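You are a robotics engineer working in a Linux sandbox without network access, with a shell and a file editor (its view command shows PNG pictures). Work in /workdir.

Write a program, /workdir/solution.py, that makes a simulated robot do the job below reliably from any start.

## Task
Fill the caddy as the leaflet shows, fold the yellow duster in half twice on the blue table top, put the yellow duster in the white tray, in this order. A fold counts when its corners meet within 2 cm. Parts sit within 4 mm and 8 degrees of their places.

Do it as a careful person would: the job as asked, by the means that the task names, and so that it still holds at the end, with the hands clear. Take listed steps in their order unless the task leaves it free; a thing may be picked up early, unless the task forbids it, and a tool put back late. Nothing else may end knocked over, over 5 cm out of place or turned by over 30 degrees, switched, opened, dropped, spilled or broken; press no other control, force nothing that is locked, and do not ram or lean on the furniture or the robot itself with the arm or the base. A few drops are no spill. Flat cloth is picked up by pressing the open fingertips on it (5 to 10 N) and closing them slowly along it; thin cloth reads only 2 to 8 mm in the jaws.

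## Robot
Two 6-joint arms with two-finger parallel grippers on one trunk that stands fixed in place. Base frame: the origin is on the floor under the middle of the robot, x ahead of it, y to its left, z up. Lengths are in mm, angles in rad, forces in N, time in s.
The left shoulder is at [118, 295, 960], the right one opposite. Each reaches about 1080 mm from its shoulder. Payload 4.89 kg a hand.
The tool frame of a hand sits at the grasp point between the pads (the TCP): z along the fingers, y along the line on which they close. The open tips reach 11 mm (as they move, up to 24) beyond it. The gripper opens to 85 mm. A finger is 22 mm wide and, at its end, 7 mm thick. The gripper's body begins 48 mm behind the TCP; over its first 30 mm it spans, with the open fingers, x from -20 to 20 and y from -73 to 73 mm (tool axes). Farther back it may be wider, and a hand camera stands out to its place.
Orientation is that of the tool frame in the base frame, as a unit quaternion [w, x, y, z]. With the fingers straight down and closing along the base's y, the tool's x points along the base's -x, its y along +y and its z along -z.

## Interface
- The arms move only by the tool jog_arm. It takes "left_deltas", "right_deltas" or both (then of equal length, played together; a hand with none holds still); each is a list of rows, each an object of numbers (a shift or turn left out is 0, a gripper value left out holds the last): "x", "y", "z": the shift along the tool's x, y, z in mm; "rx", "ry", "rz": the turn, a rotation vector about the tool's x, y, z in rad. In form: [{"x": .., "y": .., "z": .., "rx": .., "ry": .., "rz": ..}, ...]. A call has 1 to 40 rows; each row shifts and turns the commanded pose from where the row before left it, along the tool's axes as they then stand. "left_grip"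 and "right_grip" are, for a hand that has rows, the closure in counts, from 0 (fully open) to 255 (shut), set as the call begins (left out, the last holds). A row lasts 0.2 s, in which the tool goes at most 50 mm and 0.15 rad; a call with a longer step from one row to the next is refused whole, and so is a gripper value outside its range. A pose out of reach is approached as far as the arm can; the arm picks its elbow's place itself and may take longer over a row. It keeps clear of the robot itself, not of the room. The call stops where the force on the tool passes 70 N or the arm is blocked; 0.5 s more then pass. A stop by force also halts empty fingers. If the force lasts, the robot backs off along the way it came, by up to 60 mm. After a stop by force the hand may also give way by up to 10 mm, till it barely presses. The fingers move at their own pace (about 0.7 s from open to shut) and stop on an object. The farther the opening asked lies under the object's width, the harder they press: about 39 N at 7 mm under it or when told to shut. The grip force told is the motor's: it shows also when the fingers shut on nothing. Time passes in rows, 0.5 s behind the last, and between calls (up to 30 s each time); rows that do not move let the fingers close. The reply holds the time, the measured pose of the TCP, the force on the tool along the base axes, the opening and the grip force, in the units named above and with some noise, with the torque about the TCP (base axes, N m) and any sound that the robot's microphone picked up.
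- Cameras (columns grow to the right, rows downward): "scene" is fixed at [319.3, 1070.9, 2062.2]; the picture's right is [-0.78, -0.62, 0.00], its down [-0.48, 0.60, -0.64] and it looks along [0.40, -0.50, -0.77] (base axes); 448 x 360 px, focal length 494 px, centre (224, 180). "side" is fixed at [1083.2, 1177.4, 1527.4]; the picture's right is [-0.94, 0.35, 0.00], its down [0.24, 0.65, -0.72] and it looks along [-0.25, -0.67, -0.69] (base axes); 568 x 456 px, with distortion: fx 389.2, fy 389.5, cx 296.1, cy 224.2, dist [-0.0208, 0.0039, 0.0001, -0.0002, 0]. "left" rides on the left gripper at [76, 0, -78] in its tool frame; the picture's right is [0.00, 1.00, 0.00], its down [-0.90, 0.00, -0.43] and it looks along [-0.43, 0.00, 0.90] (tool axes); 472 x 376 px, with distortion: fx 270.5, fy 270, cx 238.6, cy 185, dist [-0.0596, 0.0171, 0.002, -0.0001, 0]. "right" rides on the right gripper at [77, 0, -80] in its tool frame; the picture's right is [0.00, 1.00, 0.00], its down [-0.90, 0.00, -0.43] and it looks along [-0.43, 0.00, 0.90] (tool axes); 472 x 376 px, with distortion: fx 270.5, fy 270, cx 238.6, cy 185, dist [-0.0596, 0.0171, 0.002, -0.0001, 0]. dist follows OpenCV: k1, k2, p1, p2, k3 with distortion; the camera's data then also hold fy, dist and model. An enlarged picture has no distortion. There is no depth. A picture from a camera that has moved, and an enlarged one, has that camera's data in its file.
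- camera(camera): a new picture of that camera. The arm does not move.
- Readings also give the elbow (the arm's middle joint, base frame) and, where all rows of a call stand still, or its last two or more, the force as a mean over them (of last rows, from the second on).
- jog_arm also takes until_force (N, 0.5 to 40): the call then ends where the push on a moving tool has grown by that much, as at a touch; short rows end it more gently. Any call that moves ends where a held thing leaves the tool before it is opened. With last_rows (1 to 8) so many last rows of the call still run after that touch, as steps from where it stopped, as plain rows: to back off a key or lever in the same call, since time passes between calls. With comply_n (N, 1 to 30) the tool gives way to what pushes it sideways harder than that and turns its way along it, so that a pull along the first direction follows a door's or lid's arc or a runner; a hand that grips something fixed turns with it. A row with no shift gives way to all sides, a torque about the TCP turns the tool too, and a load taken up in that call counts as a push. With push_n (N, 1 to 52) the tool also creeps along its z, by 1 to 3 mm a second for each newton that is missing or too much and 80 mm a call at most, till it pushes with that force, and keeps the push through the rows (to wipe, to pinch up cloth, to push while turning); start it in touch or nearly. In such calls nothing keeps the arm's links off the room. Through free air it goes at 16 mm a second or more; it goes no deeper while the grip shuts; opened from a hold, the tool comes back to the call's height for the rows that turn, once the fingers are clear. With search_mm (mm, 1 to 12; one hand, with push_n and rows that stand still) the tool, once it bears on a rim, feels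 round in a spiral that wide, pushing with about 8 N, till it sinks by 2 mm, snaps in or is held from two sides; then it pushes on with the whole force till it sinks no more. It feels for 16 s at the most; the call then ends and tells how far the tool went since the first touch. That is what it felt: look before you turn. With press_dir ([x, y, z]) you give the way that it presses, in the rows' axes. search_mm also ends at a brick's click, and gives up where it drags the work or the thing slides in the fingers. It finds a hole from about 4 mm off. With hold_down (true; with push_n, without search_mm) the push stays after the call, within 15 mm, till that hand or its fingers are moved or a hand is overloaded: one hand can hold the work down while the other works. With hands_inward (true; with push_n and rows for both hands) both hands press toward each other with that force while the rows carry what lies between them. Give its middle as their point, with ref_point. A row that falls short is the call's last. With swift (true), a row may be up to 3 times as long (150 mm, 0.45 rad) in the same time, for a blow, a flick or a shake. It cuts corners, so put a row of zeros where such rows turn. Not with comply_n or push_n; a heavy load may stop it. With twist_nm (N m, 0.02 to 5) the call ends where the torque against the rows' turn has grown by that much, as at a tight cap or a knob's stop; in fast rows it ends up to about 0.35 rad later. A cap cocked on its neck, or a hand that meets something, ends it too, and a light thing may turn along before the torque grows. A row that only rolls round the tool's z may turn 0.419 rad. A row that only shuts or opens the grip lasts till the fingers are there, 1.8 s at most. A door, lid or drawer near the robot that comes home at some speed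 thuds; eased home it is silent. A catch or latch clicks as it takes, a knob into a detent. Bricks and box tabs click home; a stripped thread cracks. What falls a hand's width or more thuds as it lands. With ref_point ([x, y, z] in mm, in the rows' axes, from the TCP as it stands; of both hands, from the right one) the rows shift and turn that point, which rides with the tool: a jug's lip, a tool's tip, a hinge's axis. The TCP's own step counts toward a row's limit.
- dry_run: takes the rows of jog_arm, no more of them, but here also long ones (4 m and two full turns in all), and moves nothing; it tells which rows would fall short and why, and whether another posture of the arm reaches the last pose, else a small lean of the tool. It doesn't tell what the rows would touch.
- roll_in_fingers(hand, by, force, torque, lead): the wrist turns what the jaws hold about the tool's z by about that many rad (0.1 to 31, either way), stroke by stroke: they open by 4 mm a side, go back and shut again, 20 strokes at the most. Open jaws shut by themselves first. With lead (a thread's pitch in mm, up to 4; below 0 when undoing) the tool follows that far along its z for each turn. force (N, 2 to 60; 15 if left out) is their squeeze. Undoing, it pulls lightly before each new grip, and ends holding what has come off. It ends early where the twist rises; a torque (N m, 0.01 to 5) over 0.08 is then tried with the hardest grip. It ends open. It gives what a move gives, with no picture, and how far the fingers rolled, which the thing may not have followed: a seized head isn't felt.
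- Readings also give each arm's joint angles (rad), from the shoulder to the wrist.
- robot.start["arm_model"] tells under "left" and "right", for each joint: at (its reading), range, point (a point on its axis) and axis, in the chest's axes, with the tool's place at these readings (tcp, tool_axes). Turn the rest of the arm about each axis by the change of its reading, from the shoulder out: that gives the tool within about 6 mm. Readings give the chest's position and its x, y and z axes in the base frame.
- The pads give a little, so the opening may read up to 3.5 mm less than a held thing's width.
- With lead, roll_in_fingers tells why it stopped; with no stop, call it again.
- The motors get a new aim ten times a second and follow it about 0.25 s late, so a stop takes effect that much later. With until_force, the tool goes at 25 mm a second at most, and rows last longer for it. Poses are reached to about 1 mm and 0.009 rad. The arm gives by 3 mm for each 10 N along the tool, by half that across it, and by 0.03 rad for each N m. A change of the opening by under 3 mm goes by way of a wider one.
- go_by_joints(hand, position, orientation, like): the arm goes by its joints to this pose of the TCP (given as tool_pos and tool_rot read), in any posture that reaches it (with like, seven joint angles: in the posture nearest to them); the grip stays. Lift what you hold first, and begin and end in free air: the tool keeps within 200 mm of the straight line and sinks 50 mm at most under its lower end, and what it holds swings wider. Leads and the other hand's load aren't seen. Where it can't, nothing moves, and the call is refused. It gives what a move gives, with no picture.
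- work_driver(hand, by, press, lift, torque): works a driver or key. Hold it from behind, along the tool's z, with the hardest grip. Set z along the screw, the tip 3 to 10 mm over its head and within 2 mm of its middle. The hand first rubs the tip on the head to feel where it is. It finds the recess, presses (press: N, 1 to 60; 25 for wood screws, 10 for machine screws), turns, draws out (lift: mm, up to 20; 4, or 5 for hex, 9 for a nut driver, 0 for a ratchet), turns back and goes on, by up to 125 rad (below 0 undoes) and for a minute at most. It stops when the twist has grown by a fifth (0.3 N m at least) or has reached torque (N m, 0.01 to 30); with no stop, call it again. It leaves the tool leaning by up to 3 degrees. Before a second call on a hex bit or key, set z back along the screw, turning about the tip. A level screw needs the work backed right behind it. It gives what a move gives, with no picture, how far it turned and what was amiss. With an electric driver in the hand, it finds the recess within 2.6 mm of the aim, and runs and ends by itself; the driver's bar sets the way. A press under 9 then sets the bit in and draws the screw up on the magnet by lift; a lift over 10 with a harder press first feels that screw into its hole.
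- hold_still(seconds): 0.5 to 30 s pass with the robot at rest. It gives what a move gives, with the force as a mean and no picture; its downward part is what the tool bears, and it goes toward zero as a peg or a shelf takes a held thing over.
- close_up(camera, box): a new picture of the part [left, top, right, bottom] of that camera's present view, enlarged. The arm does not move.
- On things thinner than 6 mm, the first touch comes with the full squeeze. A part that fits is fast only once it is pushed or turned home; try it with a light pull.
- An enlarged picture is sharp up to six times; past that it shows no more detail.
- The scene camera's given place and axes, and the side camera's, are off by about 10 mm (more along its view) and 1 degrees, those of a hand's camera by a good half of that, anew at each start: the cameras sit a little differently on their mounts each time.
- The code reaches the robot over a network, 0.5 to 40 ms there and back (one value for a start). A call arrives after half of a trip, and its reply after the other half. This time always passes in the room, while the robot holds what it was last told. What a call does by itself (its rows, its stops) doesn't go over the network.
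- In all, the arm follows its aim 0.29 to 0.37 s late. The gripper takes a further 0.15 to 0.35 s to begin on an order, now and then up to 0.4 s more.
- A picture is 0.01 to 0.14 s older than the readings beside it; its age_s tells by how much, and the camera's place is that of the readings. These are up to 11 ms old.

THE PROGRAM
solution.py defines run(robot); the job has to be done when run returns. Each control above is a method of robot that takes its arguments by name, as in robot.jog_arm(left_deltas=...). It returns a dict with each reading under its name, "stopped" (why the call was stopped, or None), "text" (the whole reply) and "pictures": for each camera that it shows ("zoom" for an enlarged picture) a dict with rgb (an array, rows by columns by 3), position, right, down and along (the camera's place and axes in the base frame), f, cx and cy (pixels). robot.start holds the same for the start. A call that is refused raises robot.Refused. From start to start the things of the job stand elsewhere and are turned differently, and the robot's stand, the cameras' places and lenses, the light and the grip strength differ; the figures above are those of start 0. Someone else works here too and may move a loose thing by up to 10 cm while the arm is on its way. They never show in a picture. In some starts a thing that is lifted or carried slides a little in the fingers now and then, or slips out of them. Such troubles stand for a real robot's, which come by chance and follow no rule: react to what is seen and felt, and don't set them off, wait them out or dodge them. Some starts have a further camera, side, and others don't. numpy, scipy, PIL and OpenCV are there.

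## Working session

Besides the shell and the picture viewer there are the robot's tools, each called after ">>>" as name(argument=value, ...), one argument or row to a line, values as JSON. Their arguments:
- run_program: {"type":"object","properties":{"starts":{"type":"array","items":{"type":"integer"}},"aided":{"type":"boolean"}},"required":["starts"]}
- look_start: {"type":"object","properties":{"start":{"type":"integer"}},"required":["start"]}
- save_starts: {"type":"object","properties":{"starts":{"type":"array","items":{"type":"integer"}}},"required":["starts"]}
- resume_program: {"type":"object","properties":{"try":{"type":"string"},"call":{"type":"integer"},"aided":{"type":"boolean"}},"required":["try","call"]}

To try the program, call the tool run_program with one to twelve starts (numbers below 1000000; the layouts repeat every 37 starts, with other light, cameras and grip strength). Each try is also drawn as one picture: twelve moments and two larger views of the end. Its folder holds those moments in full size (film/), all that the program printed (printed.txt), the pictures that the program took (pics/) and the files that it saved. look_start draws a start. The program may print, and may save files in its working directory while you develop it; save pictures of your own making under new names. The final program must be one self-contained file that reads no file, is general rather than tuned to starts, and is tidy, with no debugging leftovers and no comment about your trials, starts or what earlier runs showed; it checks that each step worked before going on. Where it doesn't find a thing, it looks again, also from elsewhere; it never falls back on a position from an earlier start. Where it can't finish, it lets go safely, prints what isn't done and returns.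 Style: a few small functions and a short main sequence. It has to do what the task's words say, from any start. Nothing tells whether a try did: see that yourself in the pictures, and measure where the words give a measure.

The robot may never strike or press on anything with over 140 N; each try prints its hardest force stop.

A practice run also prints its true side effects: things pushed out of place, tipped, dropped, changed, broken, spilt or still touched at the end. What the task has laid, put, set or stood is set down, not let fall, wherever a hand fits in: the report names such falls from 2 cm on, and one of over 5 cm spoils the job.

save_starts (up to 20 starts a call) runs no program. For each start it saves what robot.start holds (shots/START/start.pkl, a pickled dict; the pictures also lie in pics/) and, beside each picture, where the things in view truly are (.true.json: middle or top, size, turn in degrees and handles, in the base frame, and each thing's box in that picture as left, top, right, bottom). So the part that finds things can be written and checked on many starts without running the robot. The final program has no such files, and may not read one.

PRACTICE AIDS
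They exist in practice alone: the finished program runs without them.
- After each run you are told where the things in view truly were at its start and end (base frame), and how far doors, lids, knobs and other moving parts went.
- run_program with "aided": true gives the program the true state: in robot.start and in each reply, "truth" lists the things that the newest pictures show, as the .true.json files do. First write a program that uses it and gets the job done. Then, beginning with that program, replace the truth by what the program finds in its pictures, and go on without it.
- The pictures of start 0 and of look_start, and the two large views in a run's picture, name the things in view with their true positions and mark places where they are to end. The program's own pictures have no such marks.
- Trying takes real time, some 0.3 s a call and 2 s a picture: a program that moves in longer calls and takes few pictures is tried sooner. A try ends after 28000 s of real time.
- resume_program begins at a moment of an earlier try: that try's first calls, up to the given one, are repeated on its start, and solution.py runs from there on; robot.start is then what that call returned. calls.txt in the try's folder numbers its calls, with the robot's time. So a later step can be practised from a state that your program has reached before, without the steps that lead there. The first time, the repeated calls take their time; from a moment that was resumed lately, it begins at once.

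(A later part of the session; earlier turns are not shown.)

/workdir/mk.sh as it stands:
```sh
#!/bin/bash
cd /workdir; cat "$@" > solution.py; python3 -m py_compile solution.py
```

>>> run_program(
  starts=[315,316,317,318,319,320,321,322],
)

```text
start 315: the program ran to its end; ended at 1104 s after 695 calls; force stops 0; side effects: duster on the floor; picture: runs/053_start315/film.png
truly, at the start (base frame, mm): cleaner bottle middle [742.0, 230.0, 779.0], turned 177.0 degrees; oil bottle middle [724.0, 166.0, 779.0], turned 48.0 degrees; graphite tube middle [730.0, 425.0, 794.0], turned -90.0 degrees; wheel gauge middle [650.0, 500.0, 766.0], turned -90.0 degrees; grease pot middle [743.0, 338.0, 766.0], turned -41.0 degrees; abrasive block middle [667.0, 393.0, 765.0], turned -6.0 degrees; wheel brush middle [602.0, 307.0, 758.0], turned -92.0 degrees; yellow duster middle [723.0, 94.0, 758.0], its own corners [[765.0, 120.0, 741.0], [809.0, 53.0, 763.0], [641.0, 90.0, 741.0], [650.0, 181.0, 741.0]], 23% lying open; blue table top top [880.0, 150.0, 740.0], turned -90.0 degrees; white tray inside top [769.0, -269.0, 744.0], turned -93.0 degrees; small parts board middle [765.0, 420.0, 744.0], turned -90.0 degrees; white tray middle [769.0, -269.0, 751.0], turned -93.0 degrees; track care caddy middle [848.0, 420.0, 760.0], turned -90.0 degrees
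truly, at the end (base frame, mm): cleaner bottle middle [874.0, 486.0, 796.0], turned -145.0 degrees; oil bottle middle [875.0, 428.0, 796.0], turned 48.0 degrees; graphite tube middle [875.0, 386.0, 802.0], turned -57.0 degrees; wheel gauge middle [874.0, 343.0, 774.0], turned -90.0 degrees; grease pot middle [821.0, 486.0, 774.0], turned -21.0 degrees; abrasive block middle [821.0, 424.0, 773.0], turned 90.0 degrees; wheel brush middle [821.0, 356.0, 775.0], turned -90.0 degrees; yellow duster middle [587.0, 36.0, 11.0], its own corners [[521.0, -16.0, 1.0], [664.0, 10.0, 1.0], [762.0, 109.0, 10.0], [633.0, -64.0, 1.0]], 42% lying open; blue table top top [880.0, 150.0, 740.0], turned -90.0 degrees; white tray inside top [769.0, -269.0, 744.0], turned -93.0 degrees

start 316: the program ran to its end; ended at 1046 s after 598 calls; force stops 0; side effects: duster on the floor; picture: runs/053_start316/film.png
truly, at the start (base frame, mm): cleaner bottle middle [780.0, 592.0, 788.0], turned -90.0 degrees; oil bottle middle [666.0, 479.0, 788.0], turned 108.0 degrees; graphite tube middle [780.0, 525.0, 794.0], turned -90.0 degrees; wheel gauge middle [772.0, 483.0, 766.0], turned -57.0 degrees; grease pot middle [669.0, 350.0, 757.0], turned 162.0 degrees; abrasive block middle [748.0, 412.0, 765.0], turned -179.0 degrees; wheel brush middle [815.0, 450.0, 767.0], turned 92.0 degrees; yellow duster middle [773.0, 195.0, 758.0], its own corners [[815.0, 220.0, 741.0], [860.0, 153.0, 763.0], [691.0, 191.0, 741.0], [704.0, 284.0, 741.0]], 23% lying open; blue table top top [930.0, 250.0, 740.0], turned -90.0 degrees; white tray inside top [854.0, -81.0, 744.0], turned -119.0 degrees; small parts board middle [815.0, 520.0, 744.0], turned -90.0 degrees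; white tray middle [854.0, -81.0, 751.0], turned -119.0 degrees; track care caddy middle [898.0, 520.0, 760.0], turned -90.0 degrees
truly, at the end (base frame, mm): cleaner bottle middle [923.0, 586.0, 796.0], turned -90.0 degrees; oil bottle middle [923.0, 528.0, 796.0], turned 109.0 degrees; graphite tube middle [923.0, 488.0, 802.0], turned -65.0 degrees; wheel gauge middle [924.0, 444.0, 774.0], turned -89.0 degrees; grease pot middle [870.0, 586.0, 774.0], turned 175.0 degrees; abrasive block middle [869.0, 525.0, 773.0], turned -89.0 degrees; wheel brush middle [871.0, 457.0, 775.0], turned 91.0 degrees; yellow duster middle [542.0, 93.0, 7.0], its own corners [[694.0, 107.0, 6.0], [573.0, -88.0, 7.0], [353.0, 64.0, 6.0], [646.0, 198.0, 1.0]], 56% lying open; blue table top top [930.0, 250.0, 740.0], turned -90.0 degrees; white tray inside top [862.0, -87.0, 744.0], turned -121.0 degrees

start 317: the program ran to its end; ended at 1264 s after 739 calls; force stops 0; side effects: duster is still touched; picture: runs/053_start317/film.png
truly, at the start (base frame, mm): cleaner bottle middle [640.0, 485.0, 779.0], turned -105.0 degrees; oil bottle middle [715.0, 492.0, 788.0], turned -145.0 degrees; graphite tube middle [780.0, 525.0, 794.0], turned -90.0 degrees; wheel gauge middle [675.0, 304.0, 757.0], turned -138.0 degrees; grease pot middle [780.0, 452.0, 766.0], turned -90.0 degrees; abrasive block middle [882.0, 359.0, 756.0], turned 154.0 degrees; wheel brush middle [742.0, 309.0, 748.0], turned -179.0 degrees; yellow duster middle [772.0, 194.0, 758.0], its own corners [[815.0, 220.0, 741.0], [859.0, 153.0, 763.0], [697.0, 196.0, 741.0], [688.0, 276.0, 741.0]], 23% lying open; blue table top top [930.0, 250.0, 740.0], turned -90.0 degrees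; white tray inside top [872.0, -165.0, 744.0], turned -126.0 degrees; white tray middle [872.0, -165.0, 751.0], turned -126.0 degrees
truly, at the end (base frame, mm): cleaner bottle middle [924.0, 587.0, 796.0], turned -89.0 degrees; oil bottle middle [925.0, 529.0, 796.0], turned -148.0 degrees; graphite tube middle [925.0, 486.0, 802.0], turned -55.0 degrees; wheel gauge middle [925.0, 444.0, 774.0], turned -90.0 degrees; grease pot middle [870.0, 586.0, 774.0], turned -101.0 degrees; abrasive block middle [871.0, 523.0, 773.0], turned 90.0 degrees; wheel brush middle [871.0, 457.0, 775.0], turned 90.0 degrees; yellow duster middle [753.0, 239.0, 746.0], its own corners [[853.0, 402.0, 763.0], [604.0, 352.0, 737.0], [607.0, 77.0, 728.0], [833.0, 87.0, 742.0]], 70% lying open; blue table top top [930.0, 250.0, 740.0], turned -90.0 degrees; white tray inside top [872.0, -165.0, 744.0], turned -126.0 degrees; track care caddy middle [898.0, 520.0, 760.0], turned -90.0 degrees; small parts board middle [815.0, 520.0, 744.0], turned -90.0 degrees; white tray middle [872.0, -165.0, 751.0], turned -126.0 degrees; green t-shirt middle [1099.0, 220.0, 775.0], its own corners (two of the hem, then the upper outer ends) [[1018.0, 225.0, 742.0], [1094.0, 243.0, 741.0], [1115.0, 122.0, 741.0], [1038.0, 293.0, 743.0]], the middle of its top edge [1191.0, 167.0, 742.0], 18% lying open; caddy leaflet middle [1101.0, 580.0, 873.0], turned -95.0 degrees

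start 318: the program ran to its end; ended at 1382 s after 849 calls; force stops 0; side effects: none; picture: runs/053_start318/film.png
truly, at the start (base frame, mm): cleaner bottle middle [830.0, 542.0, 788.0], turned -90.0 degrees; oil bottle middle [724.0, 366.0, 788.0], turned -9.0 degrees; graphite tube middle [830.0, 475.0, 794.0], turned -90.0 degrees; wheel gauge middle [871.0, 392.0, 766.0], turned -2.0 degrees; grease pot middle [730.0, 429.0, 766.0], turned -8.0 degrees; abrasive block middle [959.0, 297.0, 756.0], turned -47.0 degrees; wheel brush middle [787.0, 475.0, 767.0], turned -90.0 degrees; yellow duster middle [823.0, 145.0, 758.0], its own corners [[865.0, 170.0, 741.0], [910.0, 103.0, 763.0], [741.0, 141.0, 741.0], [754.0, 234.0, 741.0]], 23% lying open; blue table top top [980.0, 200.0, 740.0], turned -90.0 degrees; white tray inside top [906.0, -172.0, 744.0], turned -87.0 degrees
truly, at the end (base frame, mm): cleaner bottle middle [974.0, 534.0, 796.0], turned -93.0 degrees; oil bottle middle [973.0, 475.0, 796.0], turned 4.0 degrees; graphite tube middle [971.0, 432.0, 802.0], turned -44.0 degrees; wheel gauge middle [972.0, 391.0, 774.0], turned -91.0 degrees; grease pot middle [920.0, 533.0, 774.0], turned 1.0 degrees; abrasive block middle [919.0, 471.0, 773.0], turned 89.0 degrees; wheel brush middle [919.0, 403.0, 775.0], turned -91.0 degrees; yellow duster middle [919.0, -177.0, 748.0], its own corners [[843.0, -94.0, 748.0], [840.0, -100.0, 745.0], [841.0, -95.0, 760.0], [847.0, -99.0, 757.0]], 26% lying open; blue table top top [980.0, 200.0, 740.0], turned -90.0 degrees; white tray inside top [906.0, -172.0, 744.0], turned -87.0 degrees

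start 319: the program ran to its end; ended at 1320 s after 758 calls; force stops 0; side effects: duster is still touched; picture: runs/053_start319/film.png
truly, at the start (base frame, mm): cleaner bottle middle [713.0, 291.0, 757.0], turned 0.0 degrees; oil bottle middle [706.0, 423.0, 788.0], turned 147.0 degrees; graphite tube middle [780.0, 475.0, 794.0], turned -90.0 degrees; wheel gauge middle [635.0, 405.0, 747.0], turned 14.0 degrees; grease pot middle [842.0, 261.0, 757.0], turned 68.0 degrees; abrasive block middle [654.0, 205.0, 756.0], turned -127.0 degrees; wheel brush middle [654.0, 472.0, 764.0], turned -162.0 degrees; yellow duster middle [773.0, 145.0, 758.0], its own corners [[815.0, 170.0, 741.0], [860.0, 103.0, 763.0], [691.0, 141.0, 741.0], [704.0, 234.0, 741.0]], 23% lying open; blue table top top [930.0, 200.0, 740.0], turned -90.0 degrees; white tray inside top [821.0, -151.0, 744.0], turned -112.0 degrees; white tray middle [821.0, -151.0, 751.0], turned -112.0 degrees; small parts board middle [815.0, 470.0, 744.0], turned -90.0 degrees
truly, at the end (base frame, mm): cleaner bottle middle [923.0, 539.0, 796.0], turned 91.0 degrees; oil bottle middle [924.0, 481.0, 796.0], turned 154.0 degrees; graphite tube middle [926.0, 439.0, 802.0], turned -56.0 degrees; wheel gauge middle [927.0, 396.0, 774.0], turned -88.0 degrees; grease pot middle [870.0, 536.0, 774.0], turned 88.0 degrees; abrasive block middle [871.0, 475.0, 773.0], turned -88.0 degrees; wheel brush middle [874.0, 406.0, 775.0], turned -88.0 degrees; yellow duster middle [844.0, 206.0, 872.0], its own corners [[732.0, 183.0, 751.0], [785.0, 284.0, 944.0], [866.0, 137.0, 1018.0], [873.0, 99.0, 771.0]], 17% lying open; blue table top top [930.0, 200.0, 740.0], turned -90.0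 degrees; white tray inside top [821.0, -151.0, 744.0], turned -112.0 degrees; green t-shirt middle [1099.0, 170.0, 775.0], its own corners (two of the hem, then the upper outer ends) [[1018.0, 175.0, 742.0], [1094.0, 193.0, 741.0], [1115.0, 72.0, 741.0], [1038.0, 243.0, 743.0]], the middle of its top edge [1191.0, 118.0, 742.0], 18% lying open; small parts board middle [816.0, 471.0, 744.0], turned -90.0 degrees; track care caddy middle [898.0, 472.0, 760.0], turned -88.0 degrees; white tray middle [821.0, -151.0, 751.0], turned -112.0 degrees

start 320: the program ran to its end; ended at 1264 s after 682 calls; force stops 0; side effects: duster is still touched; picture: runs/053_start320/film.png
truly, at the start (base frame, mm): cleaner bottle middle [780.0, 542.0, 788.0], turned -90.0 degrees; oil bottle middle [752.0, 393.0, 788.0], turned -44.0 degrees; graphite tube middle [780.0, 475.0, 794.0], turned -90.0 degrees; wheel gauge middle [678.0, 296.0, 757.0], turned -107.0 degrees; grease pot middle [646.0, 409.0, 757.0], turned 3.0 degrees; abrasive block middle [690.0, 478.0, 765.0], turned -90.0 degrees; wheel brush middle [875.0, 245.0, 758.0], turned -136.0 degrees; yellow duster middle [773.0, 145.0, 758.0], its own corners [[815.0, 170.0, 741.0], [860.0, 103.0, 763.0], [691.0, 141.0, 741.0], [704.0, 234.0, 741.0]], 23% lying open; blue table top top [930.0, 200.0, 740.0], turned -90.0 degrees; white tray inside top [801.0, -167.0, 744.0], turned -115.0 degrees; track rubber middle [390.0, 820.0, 760.0], turned 15.0 degrees; white tray middle [801.0, -167.0, 751.0], turned -115.0 degrees; small parts board middle [815.0, 470.0, 744.0], turned -90.0 degrees
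truly, at the end (base frame, mm): cleaner bottle middle [920.0, 534.0, 796.0], turned -89.0 degrees; oil bottle middle [920.0, 476.0, 796.0], turned -29.0 degrees; graphite tube middle [919.0, 433.0, 802.0], turned -61.0 degrees; wheel gauge middle [919.0, 391.0, 774.0], turned -89.0 degrees; grease pot middle [868.0, 533.0, 774.0], turned 14.0 degrees; abrasive block middle [866.0, 472.0, 773.0], turned -89.0 degrees; wheel brush middle [865.0, 404.0, 775.0], turned -91.0 degrees; yellow duster middle [829.0, 165.0, 742.0], its own corners [[985.0, 4.0, 743.0], [691.0, -7.0, 742.0], [677.0, 329.0, 741.0], [958.0, 336.0, 754.0]], 89% lying open; blue table top top [930.0, 200.0, 740.0], turned -90.0 degrees; white tray inside top [801.0, -167.0, 744.0], turned -115.0 degrees; small parts board middle [815.0, 472.0, 744.0], turned -90.0 degrees; track care caddy middle [893.0, 467.0, 760.0], turned -90.0 degrees; white tray middle [801.0, -167.0, 751.0], turned -115.0 degrees; green t-shirt middle [1099.0, 170.0, 775.0], its own corners (two of the hem, then the upper outer ends) [[1018.0, 175.0, 742.0], [1094.0, 193.0, 741.0], [1115.0, 72.0, 741.0], [1038.0, 243.0, 743.0]], the middle of its top edge [1191.0, 117.0, 742.0], 17% lying open; caddy leaflet middle [1096.0, 557.0, 873.0], turned -88.0 degrees

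start 321: the program ran to its end; ended at 798 s after 480 calls; force stops 0; side effects: none; picture: runs/053_start321/film.png
truly, at the start (base frame, mm): cleaner bottle middle [730.0, 492.0, 788.0], turned -90.0 degrees; oil bottle middle [610.0, 215.0, 779.0], turned 8.0 degrees; graphite tube middle [730.0, 425.0, 794.0], turned -90.0 degrees; wheel gauge middle [634.0, 339.0, 766.0], turned 2.0 degrees; grease pot middle [714.0, 218.0, 757.0], turned 110.0 degrees; abrasive block middle [640.0, 428.0, 765.0], turned -90.0 degrees; wheel brush middle [724.0, 317.0, 767.0], turned -134.0 degrees; yellow duster middle [723.0, 95.0, 758.0], its own corners [[765.0, 120.0, 741.0], [810.0, 53.0, 763.0], [641.0, 91.0, 741.0], [654.0, 184.0, 741.0]], 23% lying open; blue table top top [880.0, 150.0, 740.0], turned -90.0 degrees; white tray inside top [822.0, -226.0, 744.0], turned -97.0 degrees; small parts board middle [765.0, 420.0, 744.0], turned -90.0 degrees
truly, at the end (base frame, mm): cleaner bottle middle [875.0, 485.0, 796.0], turned -83.0 degrees; oil bottle middle [873.0, 427.0, 796.0], turned 36.0 degrees; graphite tube middle [874.0, 386.0, 802.0], turned -59.0 degrees; wheel gauge middle [875.0, 343.0, 774.0], turned -90.0 degrees; grease pot middle [820.0, 485.0, 774.0], turned 129.0 degrees; abrasive block middle [820.0, 424.0, 773.0], turned -90.0 degrees; wheel brush middle [821.0, 356.0, 775.0], turned -90.0 degrees; yellow duster middle [819.0, -217.0, 748.0], its own corners [[757.0, -123.0, 747.0], [754.0, -128.0, 745.0], [748.0, -133.0, 757.0], [758.0, -130.0, 759.0]], 27% lying open; blue table top top [880.0, 150.0, 740.0], turned -90.0 degrees; white tray inside top [822.0, -226.0, 744.0], turned -97.0 degrees

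start 322: the program ran to its end; ended at 1381 s after 797 calls; force stops 0; side effects: none; picture: runs/053_start322/film.png
truly, at the start (base frame, mm): cleaner bottle middle [723.0, 381.0, 788.0], turned -98.0 degrees; oil bottle middle [713.0, 276.0, 779.0], turned 117.0 degrees; graphite tube middle [780.0, 475.0, 794.0], turned -90.0 degrees; wheel gauge middle [700.0, 550.0, 766.0], turned -90.0 degrees; grease pot middle [780.0, 402.0, 766.0], turned -90.0 degrees; abrasive block middle [632.0, 389.0, 750.0], turned 98.0 degrees; wheel brush middle [668.0, 296.0, 758.0], turned -74.0 degrees; yellow duster middle [773.0, 145.0, 758.0], its own corners [[815.0, 170.0, 741.0], [860.0, 103.0, 763.0], [691.0, 141.0, 741.0], [704.0, 234.0, 741.0]], 23% lying open; blue table top top [930.0, 200.0, 740.0], turned -90.0 degrees; white tray inside top [799.0, -146.0, 744.0], turned -61.0 degrees; white tray middle [799.0, -146.0, 751.0], turned -61.0 degrees
truly, at the end (base frame, mm): cleaner bottle middle [920.0, 549.0, 796.0], turned -82.0 degrees; oil bottle middle [922.0, 490.0, 796.0], turned 132.0 degrees; graphite tube middle [923.0, 449.0, 802.0], turned -57.0 degrees; wheel gauge middle [925.0, 405.0, 774.0], turned -88.0 degrees; grease pot middle [867.0, 547.0, 774.0], turned -77.0 degrees; abrasive block middle [869.0, 483.0, 773.0], turned 92.0 degrees; wheel brush middle [872.0, 416.0, 775.0], turned -88.0 degrees; yellow duster middle [754.0, 239.0, 742.0], its own corners [[608.0, 306.0, 662.0], [698.0, 58.0, 741.0], [868.0, 265.0, 741.0], [807.0, 412.0, 769.0]], 76% lying open; blue table top top [930.0, 200.0, 740.0], turned -90.0 degrees; white tray inside top [799.0, -146.0, 744.0], turned -61.0 degrees; green t-shirt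 middle [1099.0, 170.0, 775.0], its own corners (two of the hem, then the upper outer ends) [[1018.0, 175.0, 742.0], [1094.0, 193.0, 741.0], [1115.0, 72.0, 741.0], [1038.0, 243.0, 743.0]], the middle of its top edge [1191.0, 117.0, 742.0], 18% lying open; track care caddy middle [897.0, 481.0, 760.0], turned -88.0 degrees; small parts board middle [814.0, 478.0, 744.0], turned -88.0 degrees; caddy leaflet middle [1101.0, 507.0, 873.0], turned -85.0 degrees
```

```bash
cd /workdir; ./mk.sh src/[0-9]*.py; cp solution.py old/v053.py; grep -c "_Enough\|time.time" solution.py; for s in 315 316 317 318 319 320 321 322; do echo "== $s"; grep -h "!!\|CADDY DONE\|CUT\|set back\|covers\|Trace\|Error" runs/053_start$s/log.txt | cut -c1-130 | tail -14; done; for s in 315 316; do echo "== $s"; grep -h "SEE\| way\| w \|span\|!!" runs/053_start$s/log.txt | cut -c1-170 | tail -16; done
```

```text
0
== 315
   74 #52 !! the oil bottle was not found
  141 #93 !! the duster lies too near to the oil bottle
  293 #192 !! the wheel gauge was not found
  568 #390 CADDY DONE [np.True_, np.True_, np.True_, np.True_, np.True_, np.True_, np.True_] 15:52:10
  577 #397  covers the caddy forced
  855 #555 CADDY DONE [np.True_, np.True_, np.True_, np.True_, np.True_, np.True_, np.True_] 16:05:16
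  968 #609  set back 5 [1. 0. 0.]
  993 #625 !! the fingers took [9.7] mm of the duster
 1007 #635  set back 24 [1. 0. 0.]
 1027 #642 !! a move stopped in row 24 (left hand): the held thing left the tool; the commanded pose is now the measured one
 1051 #658 !! the duster was not found
 1073 #674 !! the duster was not found
 1096 #690 !! the duster was not found
 1104 #695 !! Not done: the duster does not lie folded twice in the tray
== 316
  430 #287 CADDY DONE [np.True_, np.True_, np.True_, np.True_, np.True_, np.True_, np.True_] 15:47:27
  878 #505 !! the fingers took [2.4 3.5] mm of the duster
  964 #545 !! a move stopped in row 23 (left hand): the held thing left the tool; the commanded pose is now the measured one
  990 #561 !! the duster was not found
 1013 #577 !! the duster was not found
 1037 #593 !! the duster was not found
 1046 #598 !! Not done: the duster does not lie folded twice in the tray
== 317
  186 #121 !! the duster lies too near to the wheel gauge
  351 #232 !! a move stopped in row 9 (left hand): the held thing left the tool; the commanded pose is now the measured one
  403 #270 !! the fingers did not close on the grease pot
  579 #392 !! a move stopped in row 8 (left hand): the held thing left the tool; the commanded pose is now the measured one
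  654 #447 CADDY DONE [np.True_, np.True_, np.True_, np.True_, np.True_, np.True_, np.True_] 15:54:13
 1049 #641  set back 5 [1. 0. 0.]
 1264 #739 CUT SHORT by the time cap 16:37:08
== 318
 1261 #766 !! the hands cannot get to the duster
 1277 #776  set back 7 [ 0. -1.  0.]
 1280 #779 !! the hands cannot get to the duster
 1296 #789  set back 7 [ 0. -1.  0.]
 1298 #792 !! the hands cannot get to the duster
 1314 #802  set back 7 [ 0. -1.  0.]
 1316 #805 !! the hands cannot get to the duster
 1332 #815  set back 6 [ 0. -1.  0.]
 1335 #818 !! the hands cannot get to the duster
 1350 #828  set back 7 [ 0. -1.  0.]
 1353 #831 !! the hands cannot get to the duster
 1369 #841  set back 7 [ 0. -1.  0.]
 1372 #844 !! the hands cannot get to the duster
 1382 #849 CUT SHORT by the time cap 16:24:08
== 319
  139 #92 !! the duster lies too near to the cleaner bottle
  352 #205 !! the wheel gauge does not go into its hole
  418 #255 !! the wheel gauge was not found
  733 #462 CADDY DONE [np.True_, np.True_, np.True_, np.True_, np.True_, np.True_, np.True_] 15:58:53
  763 #480 !! the fingers took [0.5 1.8] mm of the duster
 1320 #758 CUT SHORT by the time cap 16:37:20
== 320
  210 #134 !! a move stopped in row 11 (left hand): the held thing left the tool; the commanded pose is now the measured one
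  539 #324 CADDY DONE [np.True_, np.True_, np.True_, np.True_, np.True_, np.True_, np.True_] 15:51:37
 1264 #682 CUT SHORT by the time cap 16:37:42
== 321
  404 #284 CADDY DONE [np.True_, np.True_, np.True_, np.True_, np.True_, np.True_, np.True_] 15:46:49
  751 #452  set back 0 [1. 0. 0.]
  790 #475  set back 15 [-0.1 -1.   0. ]
  793 #478  set back 15 [-0.1 -1.   0. ]
  798 #480 !! Done
== 322
  156 #101 !! a move stopped in row 8 (left hand): the held thing left the tool; the commanded pose is now the measured one
  559 #377 CADDY DONE [np.True_, np.True_, np.True_, np.True_, np.True_, np.True_, np.True_] 15:50:21
  568 #384  covers the caddy forced
  943 #587 CADDY DONE [np.True_, np.True_, np.True_, np.True_, np.True_, np.True_, np.True_] 16:09:10
 1060 #638  set back 15 [1. 0. 0.]
 1105 #662  set back 20 [ 0.5 -0.9  0. ]
 1165 #691 !! the fingers took [0.7 2.4] mm of the duster
 1293 #751 !! the fingers took [0.  2.6] mm of the duster
 1334 #772 !! the fingers took [0.1 3.2] mm of the duster
 1373 #793 !! the fingers took [0.1 2.8] mm of the duster
 1381 #797 CUT SHORT by the time cap 16:35:34
== 315
  864 #563  way fold lr [-111,122 -120,-163] [-125,114 -125,-178] lean [[0, 22], [0, 22]]
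  887 #574  w 2.2/28 2.3/27
  914 #586 SEE 0.51 [166. 338.] [163 332 163 336] cuts [3 1 0 1] rag 3  F1  
  914 #587  way fold lr [-136,-32 -253,-34] [-125,28 -125,-92] lean [[22, 31], [14, 27]]
  940 #597  w 3.7/28 4.0/27
  968 #609 SEE 0.26 [168. 169.] [168 166 166 165] cuts [3 3 3 2] rag 2   
  971 #613  way put_in_tray l [-126,-34] [-118,-473] lean [[6, 31]]
  993 #625 !! the fingers took [9.7] mm of the duster
 1007 #635 SEE 0.25 [167. 172.] [172 164 160 167] cuts [3 7 1 4] rag 6   
 1007 #636  way fetch l [-246,-94] [33,125] lean [[0, 0]]
 1022 #641  w 1.7/9
 1027 #642 !! a move stopped in row 24 (left hand): the held thing left the tool; the commanded pose is now the measured one
 1051 #658 !! the duster was not found
 1073 #674 !! the duster was not found
 1096 #690 !! the duster was not found
 1104 #695 !! Not done: the duster does not lie folded twice in the tray
== 316
  787 #466  way fold lr [-127,122 -127,-162] [-125,121 -125,-169] lean [[0, 22], [0, 16]]
  815 #477  w 2.6/25 2.6/7
  844 #489 SEE 0.50 [167. 335.] [162 331 165 332] cuts [5 1 0 2] rag 4  F1  
  844 #490  way fold lr [-136,-24 -254,-29] [-125,36 -125,-84] lean [[22, 33], [14, 14]]
  878 #505 !! the fingers took [2.4 3.5] mm of the duster
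  893 #515 SEE 0.45 [168. 303.] [163 302 163 295] cuts [1 1 1 0] rag 4  F1  
  893 #516  way fold lr [-138,-24 -254,-28] [-125,36 -125,-84] lean [[22, 33], [14, 14]]
  916 #526  w 3.9/25 5.0/25
  945 #538 SEE 0.26 [169. 177.] [176 165 167 168] cuts [14  5  0  2] rag 13   
  945 #539  way fetch l [-241,-88] [33,133] lean [[0, 7]]
  959 #544  w 2.3/6
  964 #545 !! a move stopped in row 23 (left hand): the held thing left the tool; the commanded pose is now the measured one
  990 #561 !! the duster was not found
 1013 #577 !! the duster was not found
 1037 #593 !! the duster was not found
 1046 #598 !! Not done: the duster does not lie folded twice in the tray
```

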